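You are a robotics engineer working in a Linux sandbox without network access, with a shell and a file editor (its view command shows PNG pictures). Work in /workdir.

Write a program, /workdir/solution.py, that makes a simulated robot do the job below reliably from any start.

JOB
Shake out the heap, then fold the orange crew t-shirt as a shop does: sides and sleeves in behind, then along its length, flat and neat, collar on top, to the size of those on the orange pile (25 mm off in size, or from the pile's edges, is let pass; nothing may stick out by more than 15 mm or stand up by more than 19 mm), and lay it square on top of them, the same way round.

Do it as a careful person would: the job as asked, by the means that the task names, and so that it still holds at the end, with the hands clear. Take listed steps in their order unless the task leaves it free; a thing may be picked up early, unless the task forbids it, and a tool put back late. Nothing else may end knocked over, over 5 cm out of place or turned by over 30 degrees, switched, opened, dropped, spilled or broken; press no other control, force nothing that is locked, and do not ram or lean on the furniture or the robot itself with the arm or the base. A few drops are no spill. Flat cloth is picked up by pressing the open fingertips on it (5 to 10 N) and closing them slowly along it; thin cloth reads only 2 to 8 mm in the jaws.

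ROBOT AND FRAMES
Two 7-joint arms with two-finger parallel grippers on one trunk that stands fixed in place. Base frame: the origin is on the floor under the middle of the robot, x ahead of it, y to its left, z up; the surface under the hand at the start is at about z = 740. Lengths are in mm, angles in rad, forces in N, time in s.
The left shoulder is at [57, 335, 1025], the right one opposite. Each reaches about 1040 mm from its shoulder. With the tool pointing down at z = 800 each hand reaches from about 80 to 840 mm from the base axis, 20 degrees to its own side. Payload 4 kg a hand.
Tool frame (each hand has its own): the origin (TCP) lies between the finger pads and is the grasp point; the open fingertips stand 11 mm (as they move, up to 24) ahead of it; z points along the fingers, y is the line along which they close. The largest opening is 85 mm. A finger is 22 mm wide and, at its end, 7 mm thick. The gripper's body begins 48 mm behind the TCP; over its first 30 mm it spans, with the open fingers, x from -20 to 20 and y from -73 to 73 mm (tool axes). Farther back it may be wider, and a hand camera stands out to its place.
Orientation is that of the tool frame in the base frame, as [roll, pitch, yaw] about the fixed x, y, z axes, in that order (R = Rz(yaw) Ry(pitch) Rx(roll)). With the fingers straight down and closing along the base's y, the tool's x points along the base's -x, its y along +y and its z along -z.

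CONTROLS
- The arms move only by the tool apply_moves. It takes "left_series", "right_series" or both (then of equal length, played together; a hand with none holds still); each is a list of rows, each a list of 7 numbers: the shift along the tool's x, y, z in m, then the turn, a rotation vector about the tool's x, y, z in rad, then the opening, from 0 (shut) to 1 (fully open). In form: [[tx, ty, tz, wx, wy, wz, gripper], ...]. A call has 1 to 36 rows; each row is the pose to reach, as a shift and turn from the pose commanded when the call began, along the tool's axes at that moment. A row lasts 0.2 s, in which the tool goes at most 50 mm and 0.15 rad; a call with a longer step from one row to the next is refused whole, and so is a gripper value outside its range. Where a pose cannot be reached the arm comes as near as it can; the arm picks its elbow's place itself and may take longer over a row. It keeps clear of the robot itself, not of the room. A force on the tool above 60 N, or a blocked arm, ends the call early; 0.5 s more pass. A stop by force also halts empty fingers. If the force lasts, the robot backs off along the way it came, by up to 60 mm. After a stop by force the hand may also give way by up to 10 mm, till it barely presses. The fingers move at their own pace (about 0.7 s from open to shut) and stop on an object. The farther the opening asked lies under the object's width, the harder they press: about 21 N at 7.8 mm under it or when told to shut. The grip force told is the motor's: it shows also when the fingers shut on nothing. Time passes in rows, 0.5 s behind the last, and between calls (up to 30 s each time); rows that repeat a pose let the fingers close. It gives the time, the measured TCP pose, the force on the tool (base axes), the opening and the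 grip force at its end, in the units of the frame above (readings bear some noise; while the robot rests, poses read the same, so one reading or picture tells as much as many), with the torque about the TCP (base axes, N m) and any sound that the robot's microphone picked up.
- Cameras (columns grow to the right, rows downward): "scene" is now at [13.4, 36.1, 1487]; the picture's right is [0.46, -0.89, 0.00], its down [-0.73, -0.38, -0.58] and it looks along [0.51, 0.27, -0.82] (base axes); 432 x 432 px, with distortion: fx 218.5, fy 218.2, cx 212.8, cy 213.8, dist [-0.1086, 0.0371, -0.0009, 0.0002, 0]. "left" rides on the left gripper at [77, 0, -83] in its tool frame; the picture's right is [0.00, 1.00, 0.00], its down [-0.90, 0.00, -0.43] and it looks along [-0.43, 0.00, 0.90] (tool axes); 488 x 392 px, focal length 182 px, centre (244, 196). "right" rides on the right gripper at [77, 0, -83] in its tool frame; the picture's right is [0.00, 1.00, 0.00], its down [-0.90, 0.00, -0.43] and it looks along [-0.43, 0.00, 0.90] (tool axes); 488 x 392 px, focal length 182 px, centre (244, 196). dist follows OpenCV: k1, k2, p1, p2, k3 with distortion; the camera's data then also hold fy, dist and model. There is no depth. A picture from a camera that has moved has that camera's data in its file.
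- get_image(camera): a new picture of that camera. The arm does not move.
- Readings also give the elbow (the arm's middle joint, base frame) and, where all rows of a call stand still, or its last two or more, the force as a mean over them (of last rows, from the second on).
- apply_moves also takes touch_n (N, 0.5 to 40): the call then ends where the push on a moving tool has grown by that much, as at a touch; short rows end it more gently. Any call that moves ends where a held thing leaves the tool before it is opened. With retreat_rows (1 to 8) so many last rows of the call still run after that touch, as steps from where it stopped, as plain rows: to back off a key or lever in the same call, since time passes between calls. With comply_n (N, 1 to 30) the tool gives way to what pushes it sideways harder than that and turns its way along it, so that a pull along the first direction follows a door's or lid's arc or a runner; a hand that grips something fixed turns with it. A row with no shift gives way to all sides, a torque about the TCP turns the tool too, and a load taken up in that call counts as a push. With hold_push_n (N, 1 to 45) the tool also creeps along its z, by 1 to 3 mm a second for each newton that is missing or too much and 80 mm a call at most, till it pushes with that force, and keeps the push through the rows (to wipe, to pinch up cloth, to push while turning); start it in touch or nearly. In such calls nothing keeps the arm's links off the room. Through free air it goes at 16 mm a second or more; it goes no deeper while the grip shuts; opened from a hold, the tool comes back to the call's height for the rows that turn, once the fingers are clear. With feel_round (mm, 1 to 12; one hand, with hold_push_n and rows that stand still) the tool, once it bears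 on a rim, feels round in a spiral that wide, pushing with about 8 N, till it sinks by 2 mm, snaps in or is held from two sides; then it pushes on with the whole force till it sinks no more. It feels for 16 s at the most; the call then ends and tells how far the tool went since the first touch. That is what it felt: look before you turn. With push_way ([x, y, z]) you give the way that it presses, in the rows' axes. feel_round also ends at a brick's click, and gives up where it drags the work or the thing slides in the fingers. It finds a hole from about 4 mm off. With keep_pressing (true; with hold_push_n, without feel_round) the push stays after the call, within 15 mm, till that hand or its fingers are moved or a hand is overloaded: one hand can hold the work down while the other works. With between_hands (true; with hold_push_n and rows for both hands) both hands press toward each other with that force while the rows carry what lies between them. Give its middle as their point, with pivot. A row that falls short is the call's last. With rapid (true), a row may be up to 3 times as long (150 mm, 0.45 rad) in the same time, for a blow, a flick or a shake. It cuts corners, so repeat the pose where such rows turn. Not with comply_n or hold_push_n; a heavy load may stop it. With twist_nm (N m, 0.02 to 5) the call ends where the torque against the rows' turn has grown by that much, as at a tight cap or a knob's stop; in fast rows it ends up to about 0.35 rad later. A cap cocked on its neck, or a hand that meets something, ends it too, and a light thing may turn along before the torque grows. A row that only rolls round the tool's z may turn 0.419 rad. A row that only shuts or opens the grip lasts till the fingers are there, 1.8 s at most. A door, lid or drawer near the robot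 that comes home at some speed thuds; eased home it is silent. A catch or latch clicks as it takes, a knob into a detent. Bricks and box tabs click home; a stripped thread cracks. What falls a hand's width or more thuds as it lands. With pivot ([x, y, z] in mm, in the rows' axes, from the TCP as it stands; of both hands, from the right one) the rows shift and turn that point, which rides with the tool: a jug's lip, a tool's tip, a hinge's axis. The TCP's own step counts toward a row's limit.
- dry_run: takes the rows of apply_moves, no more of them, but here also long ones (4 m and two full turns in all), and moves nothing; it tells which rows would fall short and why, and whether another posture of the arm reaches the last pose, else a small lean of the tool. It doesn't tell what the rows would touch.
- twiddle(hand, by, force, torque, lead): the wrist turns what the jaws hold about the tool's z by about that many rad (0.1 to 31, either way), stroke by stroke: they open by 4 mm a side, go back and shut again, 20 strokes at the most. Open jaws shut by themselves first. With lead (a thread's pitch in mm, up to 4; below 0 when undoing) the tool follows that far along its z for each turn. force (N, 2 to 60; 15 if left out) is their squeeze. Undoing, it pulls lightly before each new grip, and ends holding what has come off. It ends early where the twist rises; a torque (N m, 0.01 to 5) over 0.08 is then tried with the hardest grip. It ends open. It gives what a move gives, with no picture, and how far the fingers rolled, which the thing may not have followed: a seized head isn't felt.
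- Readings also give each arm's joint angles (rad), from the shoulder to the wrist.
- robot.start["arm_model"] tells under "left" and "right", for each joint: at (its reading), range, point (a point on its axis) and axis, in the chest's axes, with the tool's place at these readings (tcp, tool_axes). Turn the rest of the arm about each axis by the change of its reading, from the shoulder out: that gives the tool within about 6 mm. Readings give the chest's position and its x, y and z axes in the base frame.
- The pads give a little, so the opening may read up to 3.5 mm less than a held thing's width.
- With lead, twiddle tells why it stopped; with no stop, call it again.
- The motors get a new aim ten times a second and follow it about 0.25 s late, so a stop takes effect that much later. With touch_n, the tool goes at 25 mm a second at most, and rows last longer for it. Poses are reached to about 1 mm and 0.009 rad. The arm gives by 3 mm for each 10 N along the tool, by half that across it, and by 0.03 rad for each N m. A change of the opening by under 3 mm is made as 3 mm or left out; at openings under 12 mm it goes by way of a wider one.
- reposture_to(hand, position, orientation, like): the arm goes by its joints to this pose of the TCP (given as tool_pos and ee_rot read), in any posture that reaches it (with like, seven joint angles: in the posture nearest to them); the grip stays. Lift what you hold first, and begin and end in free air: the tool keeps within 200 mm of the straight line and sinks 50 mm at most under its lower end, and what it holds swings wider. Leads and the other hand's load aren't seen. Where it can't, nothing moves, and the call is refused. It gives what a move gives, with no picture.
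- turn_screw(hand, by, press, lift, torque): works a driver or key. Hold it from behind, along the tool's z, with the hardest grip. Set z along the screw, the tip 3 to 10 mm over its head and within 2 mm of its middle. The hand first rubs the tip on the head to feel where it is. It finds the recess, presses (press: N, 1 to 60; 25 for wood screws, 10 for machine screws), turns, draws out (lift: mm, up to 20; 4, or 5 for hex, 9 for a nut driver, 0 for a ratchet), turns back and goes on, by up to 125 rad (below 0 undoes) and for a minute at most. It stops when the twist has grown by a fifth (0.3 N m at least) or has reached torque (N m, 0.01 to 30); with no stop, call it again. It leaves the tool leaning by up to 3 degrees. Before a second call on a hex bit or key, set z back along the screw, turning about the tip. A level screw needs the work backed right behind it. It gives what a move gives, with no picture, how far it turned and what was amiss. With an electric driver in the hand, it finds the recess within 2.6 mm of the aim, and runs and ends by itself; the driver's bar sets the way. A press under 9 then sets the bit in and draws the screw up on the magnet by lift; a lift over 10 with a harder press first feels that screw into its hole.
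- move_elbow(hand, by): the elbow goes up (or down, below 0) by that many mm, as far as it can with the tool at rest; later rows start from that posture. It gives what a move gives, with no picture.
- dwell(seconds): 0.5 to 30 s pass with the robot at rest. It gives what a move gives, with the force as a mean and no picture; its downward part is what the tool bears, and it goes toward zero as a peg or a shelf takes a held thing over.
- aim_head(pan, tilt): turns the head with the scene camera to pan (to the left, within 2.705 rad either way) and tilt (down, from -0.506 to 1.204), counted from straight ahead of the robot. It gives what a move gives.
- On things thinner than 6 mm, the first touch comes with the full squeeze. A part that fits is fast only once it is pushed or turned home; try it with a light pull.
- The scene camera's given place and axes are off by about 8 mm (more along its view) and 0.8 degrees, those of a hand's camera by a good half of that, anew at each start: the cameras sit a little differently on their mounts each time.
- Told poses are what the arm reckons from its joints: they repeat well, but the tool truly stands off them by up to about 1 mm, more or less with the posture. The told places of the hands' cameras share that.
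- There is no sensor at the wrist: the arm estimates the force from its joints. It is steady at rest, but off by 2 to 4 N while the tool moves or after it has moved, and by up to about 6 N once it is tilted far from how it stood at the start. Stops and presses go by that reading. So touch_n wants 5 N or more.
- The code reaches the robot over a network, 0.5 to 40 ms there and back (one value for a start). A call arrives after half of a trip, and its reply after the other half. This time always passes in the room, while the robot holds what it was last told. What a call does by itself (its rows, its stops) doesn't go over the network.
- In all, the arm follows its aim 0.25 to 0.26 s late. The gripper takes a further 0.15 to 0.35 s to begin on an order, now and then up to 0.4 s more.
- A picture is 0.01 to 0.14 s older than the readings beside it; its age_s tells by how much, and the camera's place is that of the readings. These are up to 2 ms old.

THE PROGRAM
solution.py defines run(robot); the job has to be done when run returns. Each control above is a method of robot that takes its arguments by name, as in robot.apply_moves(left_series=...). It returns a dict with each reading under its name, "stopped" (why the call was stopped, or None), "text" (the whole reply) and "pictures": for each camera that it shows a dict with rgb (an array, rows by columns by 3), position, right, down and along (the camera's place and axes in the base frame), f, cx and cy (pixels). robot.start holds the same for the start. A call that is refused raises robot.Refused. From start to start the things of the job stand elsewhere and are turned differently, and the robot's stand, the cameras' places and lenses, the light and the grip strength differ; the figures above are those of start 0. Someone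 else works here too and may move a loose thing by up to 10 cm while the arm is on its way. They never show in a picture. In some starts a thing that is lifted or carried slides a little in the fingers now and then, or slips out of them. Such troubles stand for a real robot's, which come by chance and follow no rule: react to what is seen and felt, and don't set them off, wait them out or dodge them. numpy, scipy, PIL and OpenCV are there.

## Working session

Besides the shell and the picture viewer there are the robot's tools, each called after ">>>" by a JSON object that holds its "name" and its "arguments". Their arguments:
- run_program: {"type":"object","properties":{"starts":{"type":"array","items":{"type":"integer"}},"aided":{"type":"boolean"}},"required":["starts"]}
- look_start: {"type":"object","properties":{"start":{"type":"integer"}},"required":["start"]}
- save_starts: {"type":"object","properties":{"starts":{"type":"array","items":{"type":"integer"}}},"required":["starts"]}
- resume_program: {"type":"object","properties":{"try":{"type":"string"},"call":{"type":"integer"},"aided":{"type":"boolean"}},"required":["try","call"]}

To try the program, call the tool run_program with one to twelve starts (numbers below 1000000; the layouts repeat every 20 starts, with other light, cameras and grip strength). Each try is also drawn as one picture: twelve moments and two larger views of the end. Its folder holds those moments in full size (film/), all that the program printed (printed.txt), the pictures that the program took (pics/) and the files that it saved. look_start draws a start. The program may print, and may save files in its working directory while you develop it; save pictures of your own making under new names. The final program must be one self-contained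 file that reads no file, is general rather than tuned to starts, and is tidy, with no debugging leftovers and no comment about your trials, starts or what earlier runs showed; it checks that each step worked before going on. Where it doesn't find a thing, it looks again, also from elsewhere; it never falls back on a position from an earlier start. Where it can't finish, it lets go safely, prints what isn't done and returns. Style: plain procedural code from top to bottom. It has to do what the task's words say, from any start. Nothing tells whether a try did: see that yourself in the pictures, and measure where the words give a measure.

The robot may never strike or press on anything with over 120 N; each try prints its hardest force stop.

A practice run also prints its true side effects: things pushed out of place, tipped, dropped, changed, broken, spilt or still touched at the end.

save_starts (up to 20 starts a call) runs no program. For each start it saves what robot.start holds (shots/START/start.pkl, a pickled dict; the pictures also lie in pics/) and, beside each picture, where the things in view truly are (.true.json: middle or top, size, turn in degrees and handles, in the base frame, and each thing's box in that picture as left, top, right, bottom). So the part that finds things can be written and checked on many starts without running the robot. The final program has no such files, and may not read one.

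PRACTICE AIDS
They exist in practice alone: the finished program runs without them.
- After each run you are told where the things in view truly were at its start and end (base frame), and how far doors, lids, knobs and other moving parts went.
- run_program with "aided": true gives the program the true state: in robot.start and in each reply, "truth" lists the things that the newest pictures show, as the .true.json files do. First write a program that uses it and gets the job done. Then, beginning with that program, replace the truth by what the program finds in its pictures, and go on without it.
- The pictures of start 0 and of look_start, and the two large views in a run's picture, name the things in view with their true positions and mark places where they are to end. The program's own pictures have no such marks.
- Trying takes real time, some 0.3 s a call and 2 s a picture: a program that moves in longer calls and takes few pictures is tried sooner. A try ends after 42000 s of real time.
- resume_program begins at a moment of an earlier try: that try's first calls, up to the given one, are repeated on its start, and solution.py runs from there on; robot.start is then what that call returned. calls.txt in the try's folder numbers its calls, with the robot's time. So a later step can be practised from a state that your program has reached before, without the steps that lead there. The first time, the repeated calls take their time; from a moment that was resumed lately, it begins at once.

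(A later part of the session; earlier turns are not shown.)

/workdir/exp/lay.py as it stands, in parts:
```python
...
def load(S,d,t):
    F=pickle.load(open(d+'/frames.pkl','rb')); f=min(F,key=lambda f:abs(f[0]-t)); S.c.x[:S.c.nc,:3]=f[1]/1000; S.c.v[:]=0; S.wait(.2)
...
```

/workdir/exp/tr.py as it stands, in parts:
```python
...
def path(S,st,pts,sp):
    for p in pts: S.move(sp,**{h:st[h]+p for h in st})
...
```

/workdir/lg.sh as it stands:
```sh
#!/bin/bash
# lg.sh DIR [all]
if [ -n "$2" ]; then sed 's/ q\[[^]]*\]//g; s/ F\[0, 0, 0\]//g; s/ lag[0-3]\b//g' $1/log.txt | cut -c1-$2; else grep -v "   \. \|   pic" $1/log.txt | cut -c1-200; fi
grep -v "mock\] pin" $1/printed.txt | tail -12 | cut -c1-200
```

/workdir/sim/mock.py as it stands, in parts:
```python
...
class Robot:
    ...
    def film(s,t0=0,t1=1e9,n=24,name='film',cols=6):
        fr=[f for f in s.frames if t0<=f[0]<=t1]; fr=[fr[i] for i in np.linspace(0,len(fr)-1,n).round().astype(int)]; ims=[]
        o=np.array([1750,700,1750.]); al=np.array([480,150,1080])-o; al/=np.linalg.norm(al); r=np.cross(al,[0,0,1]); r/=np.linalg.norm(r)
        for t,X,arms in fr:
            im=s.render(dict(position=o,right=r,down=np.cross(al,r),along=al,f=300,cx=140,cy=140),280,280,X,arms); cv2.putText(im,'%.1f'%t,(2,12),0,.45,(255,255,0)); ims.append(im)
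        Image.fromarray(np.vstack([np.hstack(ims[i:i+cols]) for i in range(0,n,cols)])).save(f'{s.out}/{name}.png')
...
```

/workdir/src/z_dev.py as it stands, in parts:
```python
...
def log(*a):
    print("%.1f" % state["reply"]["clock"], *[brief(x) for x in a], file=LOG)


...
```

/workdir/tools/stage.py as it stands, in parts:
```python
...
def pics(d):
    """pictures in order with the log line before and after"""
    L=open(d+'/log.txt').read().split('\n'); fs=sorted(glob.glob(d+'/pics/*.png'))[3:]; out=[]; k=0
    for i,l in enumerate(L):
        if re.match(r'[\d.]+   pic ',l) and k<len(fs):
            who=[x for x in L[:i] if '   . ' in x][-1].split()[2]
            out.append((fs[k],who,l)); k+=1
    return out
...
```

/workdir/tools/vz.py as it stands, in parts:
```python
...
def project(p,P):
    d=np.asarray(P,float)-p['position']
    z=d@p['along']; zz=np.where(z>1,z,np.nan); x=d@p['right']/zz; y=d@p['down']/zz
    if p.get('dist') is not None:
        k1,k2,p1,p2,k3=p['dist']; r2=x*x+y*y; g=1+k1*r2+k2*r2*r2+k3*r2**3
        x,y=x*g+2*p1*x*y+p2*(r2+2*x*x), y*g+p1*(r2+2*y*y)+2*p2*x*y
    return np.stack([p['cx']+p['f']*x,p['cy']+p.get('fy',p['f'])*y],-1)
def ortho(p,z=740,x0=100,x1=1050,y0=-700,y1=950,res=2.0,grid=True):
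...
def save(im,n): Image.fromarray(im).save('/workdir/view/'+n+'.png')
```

```bash
cd /workdir; cat src/c_vision.py src/d_fit.py src/z_dev.py
```

```text
# ---------------------------------------------------------------- pictures

CELL = 3.0
GRID = np.stack(np.meshgrid(np.arange(150, 1050, CELL), np.arange(-620, 840, CELL), indexing="ij"), -1)
ORANGE = 0.19


def snap(camera):
    """A picture, with how orange each pixel is and which pixels the hand's open fingers leave free."""
    reply = state["robot"].get_image(camera=camera)
    trace_truth(camera, reply)  # DEV
    picture = prepared(reply["pictures"][camera], camera)
    return {**picture, **state["head"]} if camera == "scene" else picture


def prepared(picture, camera):
    colour = cv2.GaussianBlur(picture["rgb"].astype(np.float32), (0, 0), 0.6)
    rows, columns = np.indices(colour.shape[:2])
    below, aside = rows - picture["cy"], np.abs(columns - picture["cx"])
    free = (below < 22 + 0.4 * np.maximum(aside - 115, 0)) | ((aside < 48) & (below < 105)) | (camera == "scene")
    return {**picture, "free": free.astype(np.float32), "shade": np.log(colour[..., 0] + 10),
            "orange": (colour[..., 0] - colour[..., 2]) / (colour.sum(-1) + 20)}


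def pixels(picture, points):
    """Columns and rows at which points appear; off the picture for those that do not."""
    ray = np.asarray(points, float) - picture["position"]
    depth = np.maximum(ray @ picture["along"], 1.0)
    x, y = ray @ picture["right"] / depth, ray @ picture["down"] / depth
    r2 = x * x + y * y
    k1, k2, p1, p2, k3 = picture["dist"] if picture.get("dist") is not None else np.zeros(5)
    gain = 1 + k1 * r2 + k2 * r2 ** 2 + k3 * r2 ** 3
    column = picture["cx"] + picture["f"] * (x * gain + 2 * p1 * x * y + p2 * (r2 + 2 * x * x))
    row = picture["cy"] + picture.get("fy", picture["f"]) * (y * gain + p1 * (r2 + 2 * y * y) + 2 * p2 * x * y)
    return [np.where((depth < 20) | (r2 > 3.5), -9, value).astype(np.float32) for value in (column, row)]


def orange_at(pictures, points):
    """How orange a grid of points looks in the first picture that shows each; zero where none does."""
    orange = np.zeros(points.shape[:2], np.float32)
    for picture in reversed(pictures):
        place = pixels(picture, points)
        shown = cv2.remap(picture["free"], *place, cv2.INTER_LINEAR) > 0.99
        orange = np.where(shown, cv2.remap(picture["orange"], *place, cv2.INTER_LINEAR), orange)
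    return orange


def patches(orange, places, smallest):
    """The orange patches of a grid: outline, area, middle and the places of the lettering on each."""
    cell = distance(places[0, 0], places[0, 1])
    level = max(ORANGE, 0.5 * np.median(orange[orange > ORANGE])) if np.any(orange > ORANGE) else ORANGE
    mask = cv2.morphologyEx((orange > level).astype(np.uint8), cv2.MORPH_OPEN, np.ones((3, 3), np.uint8))
    found = []
    for contour in cv2.findContours(mask, cv2.RETR_EXTERNAL, cv2.CHAIN_APPROX_NONE)[0]:
        filled = cv2.fillPoly(np.zeros_like(mask), [contour], 1)
        if filled.sum() * cell ** 2 > smallest:
            inner = cv2.erode(filled, np.ones((9, 9), np.uint8)) > 0
            pale = inner & (orange < 0.8 * np.median(orange[filled > 0]))
            found.append({"outline": places[contour[:, 0, 1], contour[:, 0, 0]], "area": filled.sum() * cell ** 2,
                          "middle": places[filled > 0].mean(0), "lettering": places[pale]})
    return found


def shirt_in(pictures, z=TABLE + 4):
    """The shirt as it lies on the table, told apart from the pile."""
    orange = orange_at(pictures, at_height(GRID, z))
    orange[np.all(np.abs(unplaced(state["pile"], GRID)) < state["pile"]["size"] / 2 + [25, 20], -1)] = 0
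    found = [patch for patch in patches(orange, GRID, 4000) if patch["outline"][:, 1].max() > state["pile"]["origin"][1] + 100]
    if not found:
        raise Setback("the shirt is not to be seen on the table")
    return max(found, key=lambda patch: patch["area"])


def hanging_in(picture, below, across):
    """The cloth that hangs in the upright plane through a point, as (offset along across, height)."""
    places = np.stack(np.meshgrid(np.arange(-520, 520, 4.0), np.arange(TABLE - 120, below[2] + 40, 4.0), indexing="ij"), -1)
    points = at_height(below, 0) + places[..., :1] * at_height(across, 0) + places[..., 1:] * UP
    orange = orange_at([picture], points)
    ray = points - picture["position"]
    for z in (TABLE, state["pile"]["top"]):
        behind = picture["position"][:2] + ray[..., :2] * (z - picture["position"][2]) / np.minimum(ray[..., 2:], -1)
        orange[np.all(np.abs(unplaced(state["pile"], behind)) < state["pile"]["size"] / 2 + 25, -1)] = 0
    found = [patch for patch in patches(orange, places, 9000) if patch["outline"][:, 1].max() > below[2] - 300]
    if not found:
        raise Setback("no cloth hangs from the hands")
    return max(found, key=lambda patch: patch["area"])


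def rectangle_of(outline):
    """The frame of an oblong patch: its middle, the bearing of its long side and its size."""
    corners = cv2.boxPoints(cv2.minAreaRect(outline.astype(np.float32))).astype(float)
    long_side = max(corners[1] - corners[0], corners[2] - corners[1], key=np.linalg.norm)
    frame = {"origin": corners.mean(0), "angle": wrapped(2 * angle_of(long_side)) / 2}
    for _ in range(3):
        local = unplaced(frame, outline)
        half = np.ptp(local, axis=0) / 2
        sides = [np.polyfit(*local[(np.abs(local[:, 0]) < 0.7 * half[0]) & (s * local[:, 1] > 0)].T, 1) for s in (-1, 1)]
        frame = {"origin": placed(frame, [(local[:, 0].min() + local[:, 0].max()) / 2, (sides[0][1] + sides[1][1]) / 2]),
                 "angle": frame["angle"] + (sides[0][0] + sides[1][0]) / 2}
    return {**frame, "size": np.array([2 * half[0], sides[1][1] - sides[0][1]])}


def tip_of(outline, direction, inset):
    """A place to pinch, just inside the outline's farthest point in a direction."""
    tip = outline[np.argmax(outline @ direction)]
    near = outline[np.linalg.norm(outline - tip, axis=1) < 50]
    return tip - inset * unit(unit(tip - near.mean(0)) + 0.5 * np.asarray(direction))


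def edge_gaps(picture, points, normals, z, reach):
    """How far out along each normal the cloth's edge lies from each point; NaN where none shows."""
    steps = np.arange(-reach, reach + 1, 2.0)
    orange = orange_at([picture], at_height(points[:, None] + steps[:, None] * normals[:, None], z))
    level = 0.5 * np.median(orange[orange > ORANGE]) if np.any(orange > ORANGE) else ORANGE
    ends = (orange[:, :-1] > level) & (orange[:, 1:] <= level)
    last = ends.shape[1] - 1 - ends[:, ::-1].argmax(1)
    inside, outside = (orange[np.arange(len(points)), last + step] for step in (0, 1))
    return np.where(ends.any(1), steps[last] + 2 * (inside - level) / np.maximum(inside - outside, 1e-6), np.nan)


def edge_near(picture, ends, outward, z):
    """The ends of the straight edge that runs near a line, though arms hide parts of it; None if none shows."""
    shares = np.linspace(0.04, 0.96, 40)
    gaps = edge_gaps(picture, ends[0] + shares[:, None] * (ends[1] - ends[0]), np.tile(outward, (len(shares), 1)), z, 60)
    shares, gaps = shares[np.isfinite(gaps)], gaps[np.isfinite(gaps)]
    if len(gaps) < 12:
        return None
    levels = gaps - np.arange(-50, 51, 2)[:, None] * shares
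    agree = np.exp(-0.5 * ((levels[:, :, None] - levels[:, None]) / 4) ** 2)
    on = agree[np.unravel_index(agree.sum(-1).argmax(), levels.shape)] > 0.2
    log("edge", on.sum(), shares[on].min(), shares[on].max(), np.polyval(np.polyfit(shares[on], gaps[on], 1), [0, 1]))  # DEV
    if on.sum() < 12 or np.ptp(shares[on]) < 0.4:
        return None
    return ends + np.polyval(np.polyfit(shares[on], gaps[on], 1), [[0], [1]]) * outward


def adjust_head_camera(shirt):
    """Correct the head camera's place, so that it sees the shirt's outline where the hand's camera does."""
    picture = snap("scene")
    rim, normals = resample(shirt["outline"], 10)
    gaps = edge_gaps(picture, rim, normals, TABLE + 4, 36)
    rim, normals, gaps = (values[np.isfinite(gaps)] for values in (rim, normals, gaps))
    rays = at_height(rim + gaps[:, None] * normals, TABLE + 4) - picture["position"]

    def misses(change):
        place, ways = picture["position"] + 8 * change[:3], rays @ rotation(0.012 * change[3:]).T
        hits = place + ways * (TABLE + 4 - place[2]) / ways[:, 2:]
        return ((hits[:, :2] - rim) * normals).sum(1)

    effects = np.stack([misses(step) - misses(np.zeros(6)) for step in np.eye(6)], 1)
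    change = np.zeros(6)
    for width in (20, 12, 8, 6, 4, 4, 3, 3):
        weighted = effects.T / (1 + (misses(change) / width) ** 2) ** 2
        change -= np.linalg.solve(weighted @ effects + 30 * np.eye(6), weighted @ misses(change) + 30 * change)
    log("head", change, len(gaps), np.mean(np.abs(misses(change)) < 3))  # DEV
    state["head"] = {"position": picture["position"] + 8 * change[:3],
                     **{axis: rotation(0.012 * change[3:]) @ picture[axis] for axis in ("right", "down", "along")}}


def faint_line(picture, frame, start, along, across, reach, marks):
    """How far across from a start a faint line on the cloth lies; marks pairs offsets from it with their brightness."""
    offsets, lengths = np.arange(-reach - 10, reach + 11.0), np.linspace(0, 1, 45)
    responses = []
    for slope in np.arange(-14, 15, 2):
        local = start + lengths[:, None, None] * (along + slope * np.array(across)) + offsets[:, None] * across
        shade = cv2.remap(picture["shade"], *pixels(picture, at_height(placed(frame, local), TABLE + 8)), cv2.INTER_LINEAR)
        response = sum(weight * np.roll(gaussian_filter1d(shade, 1.5, axis=1), -offset, axis=1) for offset, weight in marks)
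        responses.append(np.sort(response, axis=0)[8:-8].mean(0)[10:-10])
    log("faint", np.max(responses) * 100, np.max(responses) / np.std(responses))  # DEV
    return np.max(responses, axis=0).argmax() - reach


# ---------------------------------------------------------------- the shirt's pattern

# Half the outline of the shirt lying flat, as (across from the middle, up from the hem).
HALF_PATTERN = np.array([(0, 656), (25, 657), (50, 662), (75, 673), (140, 641), (210, 616), (371, 515),
                         (298, 391), (250, 398), (243, 0), (0, 0)], float)
PATTERN = np.vstack([HALF_PATTERN[::-1], HALF_PATTERN[1:-1] * [-1, 1]])
HALF_WIDTH, LENGTH, LETTERING = 243.0, 673.0, 457.0


def resample(polygon, step, smooth=7.0):
    """Evenly spaced points round a closed polygon, and their outward normals."""
    closed = np.vstack([polygon, polygon[:1]]).astype(float)
    along = np.r_[0, np.cumsum(np.linalg.norm(np.diff(closed, axis=0), axis=1))]
    marks = np.linspace(0, along[-1], max(int(along[-1] / step), 8), endpoint=False)
    points = np.stack([np.interp(marks, along, closed[:, k]) for k in (0, 1)], 1)
    tangent = gaussian_filter1d(points, smooth / step, axis=0, order=1, mode="wrap")
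    normals = np.sign(cv2.contourArea(points.astype(np.float32), True)) * tangent[:, ::-1] * [1, -1]
    return points, normals / (np.linalg.norm(normals, axis=1, keepdims=True) + 1e-9)


EDGE, EDGE_NORMALS = resample(PATTERN, 10)
EDGE_WEIGHT = np.where(EDGE[:, 1] < 380, 0.55, np.where(np.abs(EDGE[:, 0]) < 90, 2.0, 1.2))


def settle(fit, rim, normals):
    """Slide and turn the pattern onto a rim, noting how well each point of its edge is met."""
    fit, tree = dict(fit), cKDTree(np.hstack([rim, 22 * normals]))
    for width in (24, 18, 14, 12, 10, 10, 10):
        points = placed(fit, EDGE)
        far, i = tree.query(np.hstack([points, 22 * turned(EDGE_NORMALS, fit["angle"])]))
        fit["met"] = np.exp(-0.5 * (far / width) ** 2)
        weight = fit["met"] + 1e-6
        middle = weight @ points / weight.sum()
        arm = points - middle
        rows = np.c_[normals[i], (arm[:, 0] * normals[i, 1] - arm[:, 1] * normals[i, 0]) / 200]
        gap = ((rim[i] - points) * normals[i]).sum(1)
        step = np.linalg.solve(rows.T @ (rows * weight[:, None]) + 0.3 * np.eye(3), rows.T @ (gap * weight))
        fit["origin"] = turned(fit["origin"] - middle, step[2] / 200) + middle + step[:2]
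        fit["angle"] += step[2] / 200
    return fit


def depth_in(polygon, points):
    """How far each point lies inside the polygon; below zero outside."""
    polygon = np.asarray(polygon, np.float32)
    return np.array([cv2.pointPolygonTest(polygon, (float(x), float(y)), True) for x, y in points])


def filling(outline, step):
    low = outline.min(0)
    mask = np.zeros(((outline.max(0) - low) / step).astype(int) + 2, np.uint8)
    cv2.fillPoly(mask, [np.round((outline - low) / step).astype(np.int32)[:, ::-1]], 1)
    return np.argwhere(mask) * step + low


def best_spot(shirt, frame, hand, direction, margin, reach=1005.0):
    """The place that the hand reaches, a margin inside the outline, that lies farthest in a direction of the frame."""
    places = filling(shirt["outline"], CELL)
    places = places[(cKDTree(shirt["outline"]).query(places)[0] > margin) & within_reach(hand, places, reach)]
    if not len(places):
        raise Setback("the shirt is out of reach")
    local = unplaced(frame, places)
    return local[np.argmax(local @ direction)]


def fit_pattern(shirt):
    """The pose of the pattern that explains most of the outline of a partly open shirt."""
    rim, normals = resample(shirt["outline"], 4)
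    guesses = []
    for angle in np.arange(0, 2 * np.pi, 0.07):
        i, j = np.nonzero(turned(EDGE_NORMALS, angle) @ normals[::2].T > 0.94)
        cells = np.round((rim[::2][j] - turned(EDGE - [0, LETTERING], angle)[i]) / 12).astype(int)
        low = cells.min(0)
        votes = np.zeros(cells.max(0) - low + 1, np.float32)
        np.add.at(votes, tuple((cells - low).T), EDGE_WEIGHT[i])
        votes = cv2.GaussianBlur(votes, (0, 0), 0.9)
        best = np.unravel_index(votes.argmax(), votes.shape)
        guesses.append((votes.max(), angle, (best + low) * 12.0 - turned([0, LETTERING], angle)))
    inner = filling(shirt["outline"], 15)
    fits = []
    for _, angle, origin in sorted(guesses, key=lambda guess: -guess[0])[:36]:
        fit = settle({"angle": angle, "origin": origin}, rim, normals)
        spill = np.mean(depth_in(PATTERN, unplaced(fit, inner)) < -15)
        in_band = np.all(np.abs(unplaced(fit, shirt["lettering"]) - [0, LETTERING]) < [110, 40], axis=1)
        fit["ink"] = in_band.sum() * CELL ** 2
        fit["score"] = 10 * fit["met"] @ EDGE_WEIGHT - 2500 * spill + min(fit["ink"] / 8, 150)
        fits.append(fit)
    return max(fits, key=lambda fit: fit["score"])


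def follow(fit):
    """Where the pattern lies now that it may have been dragged a little, as the head's camera sees it."""
    points, normals = resample(placed(fit, PATTERN), 4)
    gaps = edge_gaps(snap("scene"), points, normals, TABLE + 4, 50)
    if np.isfinite(gaps).sum() < 50:
        raise Setback("the shirt was dragged away")
    return settle(fit, (points + gaps[:, None] * normals)[np.isfinite(gaps)], normals[np.isfinite(gaps)])


def share_met(fit, across, up):
    """How well the shirt follows the pattern's edge within a range across and a range up."""
    part = (EDGE[:, 0] >= min(across)) & (EDGE[:, 0] <= max(across)) & (EDGE[:, 1] >= up[0]) & (EDGE[:, 1] <= up[1])
    return float(fit["met"][part].mean())


def edge_line(local, side, up):
    """Slope and offset of the outline's left (side 1) or right (-1) edge within a range up."""
    levels = np.linspace(*up, 12)
    bands = [side * local[np.abs(local[:, 1] - level) < 8, 0] for level in levels]
    if not all(len(band) for band in bands):
        raise Setback("the shirt has lost its shape")
    return np.polyfit(levels, [side * band.max() for band in bands], 1)


def edge_at(local, across, sense):
    """How far up (sense 1) or down (-1) the outline reaches at a place across."""
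    near = local[np.abs(local[:, 0] - across) < 12, 1]
    if not len(near):
        raise Setback("the shirt has lost its shape")
    return sense * np.max(sense * near)


import os, re, time
START = int(re.findall(r"\d+", os.getcwd())[-1])
TIME_LIMIT = float(os.environ.get("TL", 75))
MOCK = "/local/" in os.getcwd()
K = int(os.environ.get("VAR", START)) % 12
VARIANT = dict(flapu=(4, -4)[K // 2 % 2], short=(40, 20, 55)[K % 3], hemv=(14, 22)[K // 6], hemu=(14, 20)[K % 2],
               grip=(110, 90)[K // 3 % 2], foldl=(4, 3)[K // 2 % 2], tilt=(0.16, 0.1)[K // 6], beyond=(10, 30)[(K + K // 4) % 2], lean=K % 2)
T0 = time.time()
LOG = open("log.txt", "w", buffering=1)


def brief(x):
    if isinstance(x, dict):
        return "{" + " ".join("%s=%s" % (k, brief(v)) for k, v in x.items()) + "}"
    if isinstance(x, (np.ndarray, list, tuple)):
        return "[" + ",".join(brief(v) for v in x) + "]"
    return ("%.0f" if abs(x) > 8 else "%.2f") % x if isinstance(x, (float, np.floating)) else str(x)


def log(*a):
    print("%.1f" % state["reply"]["clock"], *[brief(x) for x in a], file=LOG)


def trace(rows, r):
    import inspect
    who = [f.function for f in inspect.stack()[2:7] if f.function not in ("move", "carry", "<module>")][:2]
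    log("  .", "<".join(who), len(next(iter(rows.values()))), *["| %s %s F%s w%.1f lag%.0f q%s" % (h[0], brief(r[h + "_tool_pos"]), np.round(r[h + "_wrist_force"]).astype(int).tolist(), r[h + "_gripper_width"], lag(h, rows[h][-1]), np.round(r[h + "_joint angles"], 1).tolist()) for h in rows], r["stopped"] or "", "t%d" % (time.time() - T0))
    state.setdefault("tape", []).append({h: [(p["at"].tolist(), p["axes"].tolist(), p["open"]) for p in v] for h, v in rows.items()})
    if "/local/" in os.getcwd():
        import json
        json.dump(state["tape"], open("tape.json", "w"))


def trace_truth(camera, r):
    t = r.get("truth") or []
    t = t["things"] if isinstance(t, dict) else t
    log("  pic", camera, *[{k: v for k, v in th.items() if k not in ("name", "box")} for th in t if camera != "right" or state.get("all") if th["name"].startswith("orange") or state.get("all")])


def log_fit(fit, shirt):
    log("FIT", dict(score=fit["score"], origin=fit["origin"], angle=wrapped(fit["angle"]), ink=fit["ink"], face=fit.get("face"), area=shirt["area"] / 1000, neck=share_met(fit, (-85, 85), (600, 700)),
                    sh=[share_met(fit, (s * 85, s * 200), (600, 700)) for s in (-1, 1)], sl=[share_met(fit, (s * 200, s * 400), (380, 700)) for s in (-1, 1)],
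                    side=[share_met(fit, (s * 235, s * 260), (30, 370)) for s in (-1, 1)], hem=[share_met(fit, (s * 150, s * 250), (0, 100)) for s in (-1, 1)]))


def peek(tag, both=False):
    log(tag)
    snap("scene")


def profile(tag):
    log(tag)
    state["all"] = tag == "end"
    snap("scene")


def finale():
    pile = state["pile"]
    spot = placed(pile, [-190, 0])
    move({"left": camera_over("left", pile["origin"] + [-60, 400], 1000, -1.3, 0.75), "right": camera_over("right", spot + [0, 60], 1200, 0.0)}, {}, speed=650.0)
    state["all"] = True
    snap("left"), snap("right"), snap("scene")
    move({"right": camera_over("right", spot - [0, 60], 1200, 0.0)}, {"rows": 2}, speed=650.0)
    snap("right")


def from_flat(robot):
    begin(robot)
    fit = {"origin": np.array([930.0, 250.0]), "angle": np.pi / 2 + 0.07, "score": 0, "ink": 0}
    spots = {"left": placed(fit, [-222, 20]), "right": placed(fit, [-280, 540])}
    pinch(spots, {"left": table_axes("left", spots["left"]), "right": table_axes("right", spots["right"], -0.68)}, placed(fit, [0, 300]), 40.0)
    fold_and_lay(follow(fit))
```

```bash
cd /workdir; ./lg.sh runs/012_start146 200; cat runs/012_start146/printed.txt | tail -20; ls runs/012_start146/pics | tail -30
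```

```text
3.7   . begin<run 12 | l [525,470,1143] F[-1, 1, 0] w85.2 | r [444,-230,1163] F[-1, -2, -2] w85.2  t9
5.9   . find_pile<begin 2 | r [444,-230,1163] F[-1, -1, -2] w85.2  t14
5.9   pic right
7.0   . find_pile<begin 3 | r [319,-192,1162] F[-2, 0, -1] w85.2  t17
7.0   pic right
7.0 pile {origin=[510,-188] angle=-0.25 size=[368,283] top=779}
8.7   . look<shake_out 4 | l [358,380,1295] F[0, -1, -1] w85.2 | r [372,37,1192] F[-1, -1, -1] w85.2  t22
8.7   pic left {centre=[463,208,784] corners=[[354,279,750],[400,132,801],[553,137,743],[529,353,747]] top_z=884 own_corners=[[557,215,743],[453,189,742],[544,333,752],[532,148,741]] lies_open=0.12 ne
8.7   pic right
8.7 FIT {score=368 origin=[-69,71] angle=-0.89 ink=0.00 face=None area=43 neck=0.00 sh=[0.00,0.20] sl=[0.00,0.74] side=[0.00,0.00] hem=[0.00,0.00]}
10.3   . take_with<take_anywhere 3 | l [480,659,1152] F[-1, -1, 1] w85.2 | r [520,330,1004] F[-3, -1, -1] w85.2 lag4  t27
10.3 pinch {right=[520,331]} 50
12.4   . press_and_shut<pinch 5 | l [480,660,1150] F[0, 0, -1] w85.2 | r [517,325,767] F[-2, 1, 0] w50.1  t65
14.9   . press_and_shut<pinch 3 | r [516,324,790] F[-1, 0, -2] w4.8  t484
17.4   . take_lowest_point<lay_from_far_ends 8 | l [520,640,1080] F[0, -1, 1] w85.2 | r [451,255,1544] F[-1, 1, -6] w4.8  t849
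20.4   . shake<take_lowest_point 6 | r [450,254,1545] F[-4, -1, -5] w4.8  t1124
20.4   pic scene {centre=[456,278,1145] corners=[[365,243,958],[499,159,1163],[546,299,929],[437,367,840]] top_z=1572 own_corners=[[395,321,780],[495,260,999],[473,274,1559],[486,267,887]] lies_open=0
20.4 hang right 740
23.5   . take_lowest_point<lay_from_far_ends 12 | l [476,211,1033] w85.2 | r [834,84,1304] F[-2, 0, -6] w4.5  t1403
23.5   pic left {centre=[781,131,926] corners=[[528,247,749],[923,28,1062],[923,55,1058],[609,278,756]] top_z=1331 own_corners=[[529,259,742],[791,123,766],[864,90,1318],[701,156,741]] lies_open=0.14 
23.5 trail 344 788
25.5   . take_lowest_point<lay_from_far_ends 6 | l [476,212,1033] F[0, -1, 1] w85.2  t1603
25.5 pinch {left=[546,246]} 50
27.6   . press_and_shut<pinch 8 | l [546,246,763] F[-1, 0, 3] w50.1  t1807
30.7   . press_and_shut<pinch 3 | l [546,246,789] w4.5  t2108
34.1   . raise_between<lay_from_far_ends 10 | l [522,652,1440] F[1, 0, -1] w3.9 | r [522,1.40,1440] F[-3, 0, -3] w4.5  t2445
36.0   . raise_between<lay_from_far_ends 4 | l [522,686,1439] F[0, -1, -1] w3.9 | r [522,-32,1441] F[-3, 1, -6] w4.5  t2585
36.0 span 650 720 720
38.7   . raise_between<lay_from_far_ends 11 | l [522,686,1439] w3.9 | r [522,-32,1440] F[-3, -1, -4] w4.5  t2787
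38.7   pic scene {centre=[534,314,1260] corners=[[511,-28,1419],[554,-28,1434],[548,699,1422],[527,717,1447]] top_z=1448 own_corners=[[527,717,1447],[533,401,1092],[554,-28,1434],[538,443,976]] lies_o
38.7 depth 446
41.1   . lay_down<lay_from_far_ends 9 | l [364,810,1240] F[0, -1, -1] w3.9 | r [226,110,1242] F[-3, 0, -4] w4.5  t2924
41.1 lay
41.1   pic scene {centre=[280,440,1059] corners=[[191,114,1207],[250,112,1219],[372,841,1239],[372,841,1239]] top_z=1243 own_corners=[[372,841,1239],[289,524,888],[241,109,1212],[279,562,774]] lies_op
44.4   . lay_down<lay_from_far_ends 13 | l [846,490,792] F[-1, -1, 0] w3.9 | r [399,-63,826] F[-1, 0, -2] w4.5  t3237
45.2   . spread_out<lay_down 1 | l [846,490,773] F[-1, 0, 2] w3.9  t3306
47.3   . spread_out<lay_down 4 | l [846,491,869] F[-1, 0, -1] w52.5  t3427
50.3   . look<shake_out 7 | l [358,380,1295] w85.2  t3698
50.3   pic left {centre=[488,287,751] corners=[[239,125,742],[423,-78,792],[866,520,751],[374,577,749]] top_z=822 own_corners=[[866,520,751],[410,467,746],[404,-78,796],[367,546,741]] lies_open=0.57 n
50.3 FIT {score=1031 origin=[915,268] angle=1.68 ink=0.00 face=None area=189 neck=0.51 sh=[0.87,0.84] sl=[0.09,0.78] side=[0.00,0.90] hem=[0.00,0.36]}
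50.3 crease [-0.86,246] 33 [-274,549]
50.3 faint 6.58 3.95
50.3 faint 8 4.21
50.3 flap 237 483
50.3 pinch {left=[427,451]} 32
53.0   . press_and_shut<pinch 9 | l [429,451,769] F[1, 0, 0] w32.4  t3914
58.9   . press_and_shut<pinch 3 | l [429,451,792] F[0, -1, 0] w3.9  t4292
63.2   . swing_over<open_flap 19 | l [870,80,779] F[0, 0, -2] w3.9 lag4  t4498
63.2   pic scene {centre=[543,238,749] corners=[[378,573,743],[381,-69,791],[898,65,759],[894,500,752]] top_z=823 own_corners=[[894,500,752],[895,84,760],[404,-78,796],[367,546,741]] lies_open=0.89 ne
63.2 FIT {score=1031 origin=[917,214] angle=1.56 ink=0.00 face=None area=189 neck=0.64 sh=[0.20,0.74] sl=[0.13,0.05] side=[0.00,0.36] hem=[0.01,0.00]}
64.1   . fold_right_side<fold_and_lay 1 | r [399,-64,841] F[0, 1, -3] w4.5  t4538
66.9   . swing_over<fold_over 11 | l [872,27,788] w3.9 | r [388,86,788] F[-2, -2, 0] w3.9  t4658
66.9   pic scene {centre=[553,237,746] corners=[[293,36,754],[898,14,769],[928,458,742],[391,572,742]] top_z=791 own_corners=[[928,458,742],[898,29,772],[412,101,772],[376,553,746]] lies_open=0.84 nec
66.9 edge 28 0.04 0.68 [43,-6.61]
66.9 short [84,-6.54]
68.2   . swing_over<fold_over 3 | l [875,110,789] F[0, -1, 0] w3.9 | r [384,80,787] F[-1, 0, 0] w3.9  t4728
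68.2   pic scene {centre=[553,240,746] corners=[[289,36,752],[907,62,746],[928,459,742],[391,572,742]] top_z=790 own_corners=[[928,459,742],[900,114,770],[409,95,772],[376,553,746]] lies_open=0.81 nec
68.2 edge 29 0.04 0.70 [-2.76,14]
68.2 short [-4.72,25]
69.2   . swing_over<fold_over 2 | l [876,105,789] F[0, 0, 1] w3.9 | r [385,104,787] F[-1, -1, 0] w3.9  t4763
69.2   pic scene {centre=[553,244,746] corners=[[285,50,752],[907,61,743],[928,459,742],[391,572,742]] top_z=789 own_corners=[[928,459,742],[902,110,770],[410,120,772],[376,553,746]] lies_open=0.80 ne
69.2 edge 28 0.04 0.96 [1.11,-5.61]
69.2 short [1.91,-10]
69.9   . fold_over<fold_right_side 1 | l [877,105,783] F[0, -1, 0] w3.9 lag4 | r [385,105,781] F[-2, -2, 2] w3.9  t4797
71.8   . let_go<fold_over 4 | l [877,143,883] F[1, 0, 1] w24.0 lag4 | r [385,143,880] F[-3, -1, -4] w24.0  t4848
74.7   . look<fold_and_lay 7 | l [358,379,1294] w85.2 | r [373,36,1192] F[-2, 0, -2] w85.2  t4857
74.7   pic left {centre=[549,249,746] corners=[[283,56,748],[894,61,752],[927,456,742],[391,572,742]] top_z=786 own_corners=[[927,456,742],[885,129,746],[410,138,781],[376,553,746]] lies_open=0.78 nec
74.7   pic right
74.7   pic scene {centre=[549,249,746] corners=[[283,56,748],[894,61,752],[927,456,742],[391,572,742]] top_z=786 own_corners=[[927,456,742],[885,129,746],[410,138,781],[376,553,746]] lies_open=0.78 ne
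74.7 head [-1.04,-0.53,0.43,-0.55,0.77,-1.62] 213 0.78
74.7 FIT {score=1031 origin=[911,209] angle=1.57 ink=0.00 face=None area=270 neck=0.84 sh=[0.57,0.90] sl=[0.00,0.93] side=[0.00,0.95] hem=[0.02,0.80]}
74.7 side {right=[343,511] left=[224,7.74]} [[110,20],[140,560]] [-144,-144]
74.7 pinch {left=[903,433] right=[399,550]} 40
77.9   . press_and_shut<pinch 9 | l [894,433,767] F[0, 0, 2] w40.5 | r [398,533,764] F[-3, -1, 1] w40.5 lag5  t4872
84.6   . press_and_shut<pinch 3 | l [893,433,792] F[-1, 0, 0] w3.9 | r [397,532,788] F[-2, 0, -4] w3.6 lag5  t5019
89.1   . swing_over<fold_over 11 | l [885,261,792] F[-1, 0, 0] w3.9 lag4 | r [384,233,789] F[-2, 0, -1] w3.6 lag5  t5412
89.1   pic scene {centre=[548,206,749] corners=[[271,354,741],[286,57,755],[901,79,752],[914,330,754]] top_z=789 own_corners=[[918,260,774],[889,147,746],[412,140,781],[374,233,759]] lies_open=0.51 ne
89.1 edge 26 0.04 0.96 [13,2.50]
89.1 short [27,6.15]
90.8   . swing_over<fold_over 2 | l [880,235,790] w3.9 lag4 | r [379,227,789] F[-1, 0, -2] w3.6 lag4  t5589
90.8   pic scene {centre=[547,204,749] corners=[[279,64,748],[901,79,752],[914,324,742],[271,354,741]] top_z=789 own_corners=[[913,233,773],[889,147,746],[412,140,781],[369,227,759]] lies_open=0.51 ne
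90.8 edge 34 0.04 0.96 [4.60,5.54]
90.8 short [9,11]
91.5   . fold_over<fold_left_side 1 | l [880,234,784] F[0, 0, 2] w3.9 | r [379,227,782] F[-2, -1, 1] w3.6 lag4  t5628
93.4   . let_go<fold_over 4 | l [879,197,884] F[1, 0, 0] w24.0 | r [378,188,882] F[-1, -1, -3] w24.3 lag4  t5685
96.6   . look<fold_and_lay 7 | l [360,380,1295] F[0, 0, 1] w85.2 | r [373,37,1192] F[-1, -1, -3] w85.2  t5718
96.6   pic left {centre=[548,203,748] corners=[[279,64,748],[901,79,752],[914,324,742],[271,354,741]] top_z=785 own_corners=[[904,207,761],[889,147,746],[412,140,781],[362,211,759]] lies_open=0.51 nec
96.6   pic right
96.6 strip [[-127,-152],[111,150]] -6.95 678
96.6 pinch {left=[904,306] right=[886,95]} 44
100.8   . press_and_shut<pinch 9 | l [898,309,769] F[1, 0, 1] w44.1 lag4 | r [877,82,768] F[-4, -1, -2] w44.4 lag6  t5775
103.2   . press_and_shut<pinch 3 | l [898,310,793] F[0, -1, 1] w3.6 lag4 | r [876,82,793] F[-3, -2, -4] w3.3 lag6  t5868
104.7   . spread_out<pinch 1 | r [875,82,771] F[-2, -1, -3] w3.3 lag5  t5914
106.6   . spread_out<pinch 4 | r [875,82,870] F[-1, 0, -4] w44.4 lag5  t5949
106.6 pinch {right=[880,100]} 56
108.2   . press_and_shut<pinch 4 | r [872,89,765] F[-1, 0, -4] w56.4 lag5  t5977
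110.8   . press_and_shut<pinch 3 | r [870,89,791] F[-3, -1, -5] w3.6 lag5  t6039
114.4   . swing_over<fold_over 11 | l [414,310,796] F[0, -2, 1] w3.6 | r [428,96,797] w3.6 lag4  t6168
114.4   pic scene {centre=[446,201,753] corners=[[280,65,750],[595,70,766],[599,336,764],[275,355,741]] top_z=797 own_corners=[[420,233,784],[423,137,794],[413,140,768],[359,205,756]] lies_open=0.29 n
114.4 edge 35 0.16 0.96 [7.63,11]
114.4 short [22,16]
115.4   . swing_over<fold_over 2 | l [393,304,796] F[0, -1, 0] w3.6 lag4 | r [412,91,796] F[0, 1, -1] w3.6 lag4  t6217
115.4   pic scene {centre=[442,201,753] corners=[[275,355,741],[286,58,755],[595,72,767],[589,339,766]] top_z=797 own_corners=[[402,229,784],[406,133,792],[401,136,768],[357,202,750]] lies_open=0.29 n
115.4 edge 40 0.04 0.96 [7.80,5.21]
115.4 short [11,15]
116.3   . swing_over<fold_over 2 | l [382,308,796] F[0, -1, 0] w3.6 lag4 | r [397,96,797] F[-1, -2, -2] w3.6 lag4  t6265
116.3   pic scene {centre=[433,203,753] corners=[[268,357,741],[279,59,755],[586,75,769],[580,341,767]] top_z=796 own_corners=[[391,233,784],[390,137,788],[388,140,768],[349,204,749]] lies_open=0.29 n
116.3 edge 40 0.04 0.96 [-1.29,-3.46]
116.3 short [-6.58,-3.02]
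117.1   . fold_over<fold_length 1 | l [382,308,789] F[0, -1, 0] w3.6 lag4 | r [397,96,791] F[-1, 0, 0] w3.6 lag4  t6302
118.9   . let_go<fold_over 4 | l [342,309,889] F[0, 0, -1] w23.7 | r [358,96,890] F[-2, 0, -2] w23.7  t6371
120.9   . look<fold_and_lay 5 | l [359,380,1294] F[1, -1, 0] w85.2 | r [373,36,1192] F[-2, -1, -2] w84.9  t6387
120.9   pic left {centre=[431,204,753] corners=[[278,59,754],[585,75,768],[580,341,767],[268,357,741]] top_z=799 own_corners=[[365,237,780],[354,151,789],[384,144,772],[349,204,749]] lies_open=0.29 ne
120.9   pic right
120.9 strip [[-143,-153],[132,153]] 314 683
120.9 packet [320,318] 364 -0.01
120.9 pinch {left=[576,308] right=[573,88]} 64
123.6   . press_and_shut<pinch 8 | l [583,312,765] F[1, 0, 5] w64.5 lag5 | r [579,82,764] F[-4, 0, 5] w64.8 lag5  t6413
127.3   . press_and_shut<pinch 3 | l [583,314,791] w6.9 lag4 | r [580,81,791] F[-2, 0, -3] w7.2 lag4  t6582
131.8   . lift_onto_pile<fold_and_lay 20 | l [710,-114,1174] F[1, -1, 1] w6.3 lag4 | r [657,-346,1185] F[-2, -1, -2] w6.9  t6730
131.8 over pile
131.8   pic scene {centre=[703,-222,1020] corners=[[623,-341,913],[677,-363,906],[769,-105,1106],[682,-96,906]] top_z=1194 own_corners=[[694,-165,878],[667,-311,902],[679,-249,918],[694,-210,916]] lie
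136.1   . lift_onto_pile<fold_and_lay 15 | l [385,-37,826] F[1, -2, 2] w6.3 lag5 | r [325,-259,824] F[-1, 0, -1] w6.9  t6885
136.1 on pile
136.1   pic scene {centre=[490,-165,794] corners=[[319,-273,794],[623,-346,790],[707,-90,766],[387,-4.00,811]] top_z=827 own_corners=[[616,-143,784],[545,-280,786],[558,-226,780],[584,-168,785]] lies_
138.4   . let_go<lift_onto_pile 5 | l [325,-23,828] w30.3 lag97 | r [284,-248,827] F[-1, -2, -3] w30.0 lag100  t6942
139.8   . let_go<lift_onto_pile 4 | l [322,-22,926] w30.3 | r [265,-242,925] F[-1, 2, -3] w30.0  t6964
143.1   . finale<fold_and_lay 5 | l [451,212,887] F[1, 0, 1] w85.2 | r [289,-81,1093] F[-4, -2, -4] w85.2  t6969
143.1   pic left {centre=[485,-162,793] corners=[[293,-261,795],[616,-337,798],[683,-51,762],[344,-7.00,785]] top_z=821 own_corners=[[613,-140,783],[546,-279,785],[558,-225,780],[582,-167,784]] lies_o
143.1   pic right {centre=[485,-162,793] corners=[[293,-261,795],[616,-337,798],[683,-51,762],[344,-7.00,785]] top_z=821 own_corners=[[613,-140,783],[546,-279,785],[558,-225,780],[582,-167,784]] lies_
143.1   pic scene {centre=[485,-162,793] corners=[[293,-261,795],[616,-337,798],[683,-51,762],[344,-7.00,785]] top_z=821 own_corners=[[613,-140,783],[546,-279,785],[558,-225,780],[582,-167,784]] lies_
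144.4   . finale<fold_and_lay 3 | r [290,-200,1092] F[-1, 0, -2] w85.2  t6973
144.4   pic right {centre=[485,-162,793] corners=[[293,-261,795],[616,-337,798],[683,-51,762],[344,-7.00,785]] top_z=821 own_corners=[[613,-140,783],[546,-279,785],[558,-225,780],[582,-167,784]] lies_
063_scene.json
063_scene.png
065_scene.json
065_scene.png
070_left.json
070_left.png
071_right.json
071_right.png
081_scene.json
081_scene.png
083_scene.json
083_scene.png
085_scene.json
085_scene.png
089_left.json
089_left.png
090_right.json
090_right.png
096_scene.json
096_scene.png
098_scene.json
098_scene.png
102_left.json
102_left.png
103_right.json
103_right.png
104_scene.json
104_scene.png
106_right.json
106_right.png
```

```bash
cd /workdir; cat tools/stage.py; cat tools/vz.py | head -60; ls runs/012_start146/film; cat runs/012_start146/calls.txt | tail -25
```

```text
"""stage.py NAME COLS N x0 x1 y0 y1 res DIR... : ortho crop of the N-th left picture after the first diagonal look"""
import sys,glob,re,os; sys.path[:0]=['/workdir/tools']
import numpy as np, cv2, vz
def pics(d):
    """pictures in order with the log line before and after"""
    L=open(d+'/log.txt').read().split('\n'); fs=sorted(glob.glob(d+'/pics/*.png'))[3:]; out=[]; k=0
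    for i,l in enumerate(L):
        if re.match(r'[\d.]+   pic ',l) and k<len(fs):
            who=[x for x in L[:i] if '   . ' in x][-1].split()[2]
            out.append((fs[k],who,l)); k+=1
    return out
if __name__=='__main__':
    n,c,who,cam,idx=sys.argv[1],int(sys.argv[2]),sys.argv[3],sys.argv[4],int(sys.argv[5]); x0,x1,y0,y1,res,z=map(float,sys.argv[6:12]); ims=[]
    for d in sys.argv[12:]:
        if not os.path.exists(d+'/film.png'): continue
        f=[f for f,w,l in pics(d) if re.search(who,w) and f.endswith(cam+'.png')]
        if not -len(f)<=idx<len(f): continue
        f=f[idx]; im=vz.ortho(vz.load(f),z,x0,x1,y0,y1,res,True).copy()
        cv2.putText(im,f.split('start')[-1].replace('/pics',''),(30,26),0,.5,(255,255,255)); ims.append(im)
    while len(ims)%c: ims.append(ims[0]*0)
    vz.save(np.vstack([np.hstack(ims[i:i+c]) for i in range(0,len(ims),c)]),n)
import numpy as np, cv2, pickle, json, glob, os
from PIL import Image
def load(path):
    d=json.load(open(path[:-4]+'.json')); p={k:(np.array(v) if isinstance(v,list) else v) for k,v in d.items()}
    p['rgb']=np.array(Image.open(path).convert('RGB')); return p
def project(p,P):
    d=np.asarray(P,float)-p['position']
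    z=d@p['along']; zz=np.where(z>1,z,np.nan); x=d@p['right']/zz; y=d@p['down']/zz
    if p.get('dist') is not None:
        k1,k2,p1,p2,k3=p['dist']; r2=x*x+y*y; g=1+k1*r2+k2*r2*r2+k3*r2**3
        x,y=x*g+2*p1*x*y+p2*(r2+2*x*x), y*g+p1*(r2+2*y*y)+2*p2*x*y
    return np.stack([p['cx']+p['f']*x,p['cy']+p.get('fy',p['f'])*y],-1)
def ortho(p,z=740,x0=100,x1=1050,y0=-700,y1=950,res=2.0,grid=True):
    xs=np.arange(x1,x0,-res); ys=np.arange(y1,y0,-res)
    X,Y=np.meshgrid(xs,ys,indexing='ij')
    uv=np.nan_to_num(project(p,np.stack([X,Y,np.full_like(X,z)],-1)),nan=-9).astype(np.float32)
    im=cv2.remap(p['rgb'],uv[...,0],uv[...,1],cv2.INTER_CUBIC)
    if grid:
        for x in range(int(np.ceil(x0/100))*100,int(x1),100):
            r=min(int((x1-x)/res),im.shape[0]-1); im[r,::4]=(0,0,255); cv2.putText(im,str(x),(2,r-2),0,.35,(255,255,0),1)
        for y in range(int(np.ceil(y0/100))*100,int(y1),100):
            c=min(int((y1-y)/res),im.shape[1]-1); im[::4,c]=(0,0,255); cv2.putText(im,str(y),(c+2,10),0,.35,(255,255,0),1)
    return im
def save(im,n): Image.fromarray(im).save('/workdir/view/'+n+'.png')
00_0s.png
01_17s.png
02_31s.png
03_41s.png
04_59s.png
05_68s.png
06_75s.png
07_91s.png
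08_111s.png
09_116s.png
10_132s.png
11_144s.png
66 114.4 s apply_moves
67 114.4 s get_image
68 115.4 s apply_moves
69 115.4 s get_image
70 116.3 s apply_moves
71 116.3 s get_image
72 117.1 s apply_moves
73 118.9 s apply_moves
74 120.9 s apply_moves
75 120.9 s get_image
76 120.9 s get_image
77 123.6 s apply_moves
78 127.3 s apply_moves
79 131.8 s apply_moves
80 131.8 s get_image
81 136.1 s apply_moves
82 136.1 s get_image
83 138.4 s apply_moves
84 139.8 s apply_moves
85 143.1 s apply_moves
86 143.1 s get_image
87 143.1 s get_image
88 143.2 s get_image
89 144.4 s apply_moves
90 144.4 s get_image
```

```bash
cd /workdir; cat > tools/endv.py <<'EOF'
"""endv.py NAME DIR... : pile at start, end ortho (both stereo pictures), side view"""
import sys,glob,re,os,ast; sys.path[:0]=['/workdir/tools']
import numpy as np, cv2, vz
from stage import pics
rows=[]
for d in sys.argv[2:]:
    if not os.path.exists(d+'/film.png'): continue
    P=pics(d); fin=[f for f,w,l in P if w.startswith('finale')]
    if len(fin)<4: continue
    m=re.search(r'pile \{origin=\[([-\d.]+),([-\d.]+)\] angle=([-\d.]+)',open(d+'/log.txt').read()); ox,oy,a=map(float,m.groups())
    first=[f for f,w,l in P if w.startswith('find_pile')][-1]
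    ims=[]
    for f,z in ((first,775),(fin[1],790),(fin[3],790)):
        p=vz.load(f)
        U,V=np.meshgrid(np.arange(250,-250,-1.0),np.arange(215,-215,-1.0),indexing='ij')
        X=ox+np.cos(a)*U-np.sin(a)*V; Y=oy+np.sin(a)*U+np.cos(a)*V
        uv=np.nan_to_num(vz.project(p,np.stack([X,Y,np.full_like(X,z)],-1)),nan=-9).astype(np.float32)
        im=cv2.remap(p['rgb'],uv[...,0],uv[...,1],cv2.INTER_CUBIC)
        cv2.rectangle(im,(215-143,250-186),(215+143,250+186),(0,255,255),1)
        cv2.putText(im,f.split('start')[-1].replace('/pics',''),(5,14),0,.5,(255,255,255)); ims.append(im)
    s=vz.load(fin[0])['rgb'][0:150,120:410]; s=cv2.resize(s,None,fx=2,fy=2,interpolation=cv2.INTER_CUBIC)
    pad=np.zeros((500,s.shape[1],3),np.uint8); pad[:s.shape[0]]=s; ims.append(pad)
    rows.append(np.hstack(ims))
vz.save(np.vstack(rows),sys.argv[1])
EOF
python3 tools/endv.py e146 runs/012_start146
```

```text
(no output)
```

View /workdir/view/e146.png

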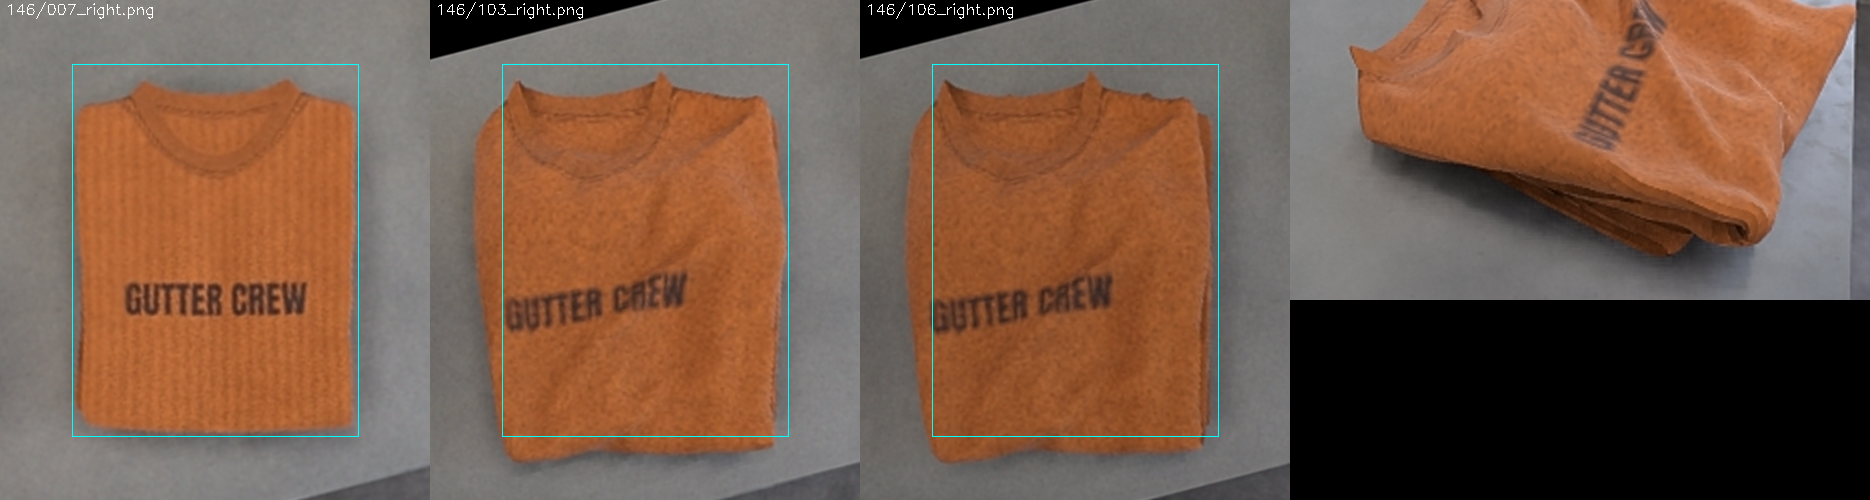

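```bash
cd /workdir; python3 - <<'EOF'
import sys; sys.path[:0]=['tools']
import numpy as np, cv2, vz
d='runs/012_start146/'
a=vz.ortho(vz.load(d+'pics/089_left.png'),755,220,720,-20,430,1.0)
b=cv2.resize(vz.load(d+'pics/096_scene.png')['rgb'][130:330,220:420],(500,500),interpolation=cv2.INTER_CUBIC)
c=cv2.resize(vz.load(d+'pics/098_scene.png')['rgb'][230:430,220:420],(500,500),interpolation=cv2.INTER_CUBIC)
f=cv2.imread(d+'film/10_132s.png')[...,::-1]; print(f.shape)
f=cv2.resize(f,(int(f.shape[1]*500/f.shape[0]),500))
vz.save(np.hstack([a,b,c,f]),'x')
EOF
```

```text
(400, 640, 3)
```

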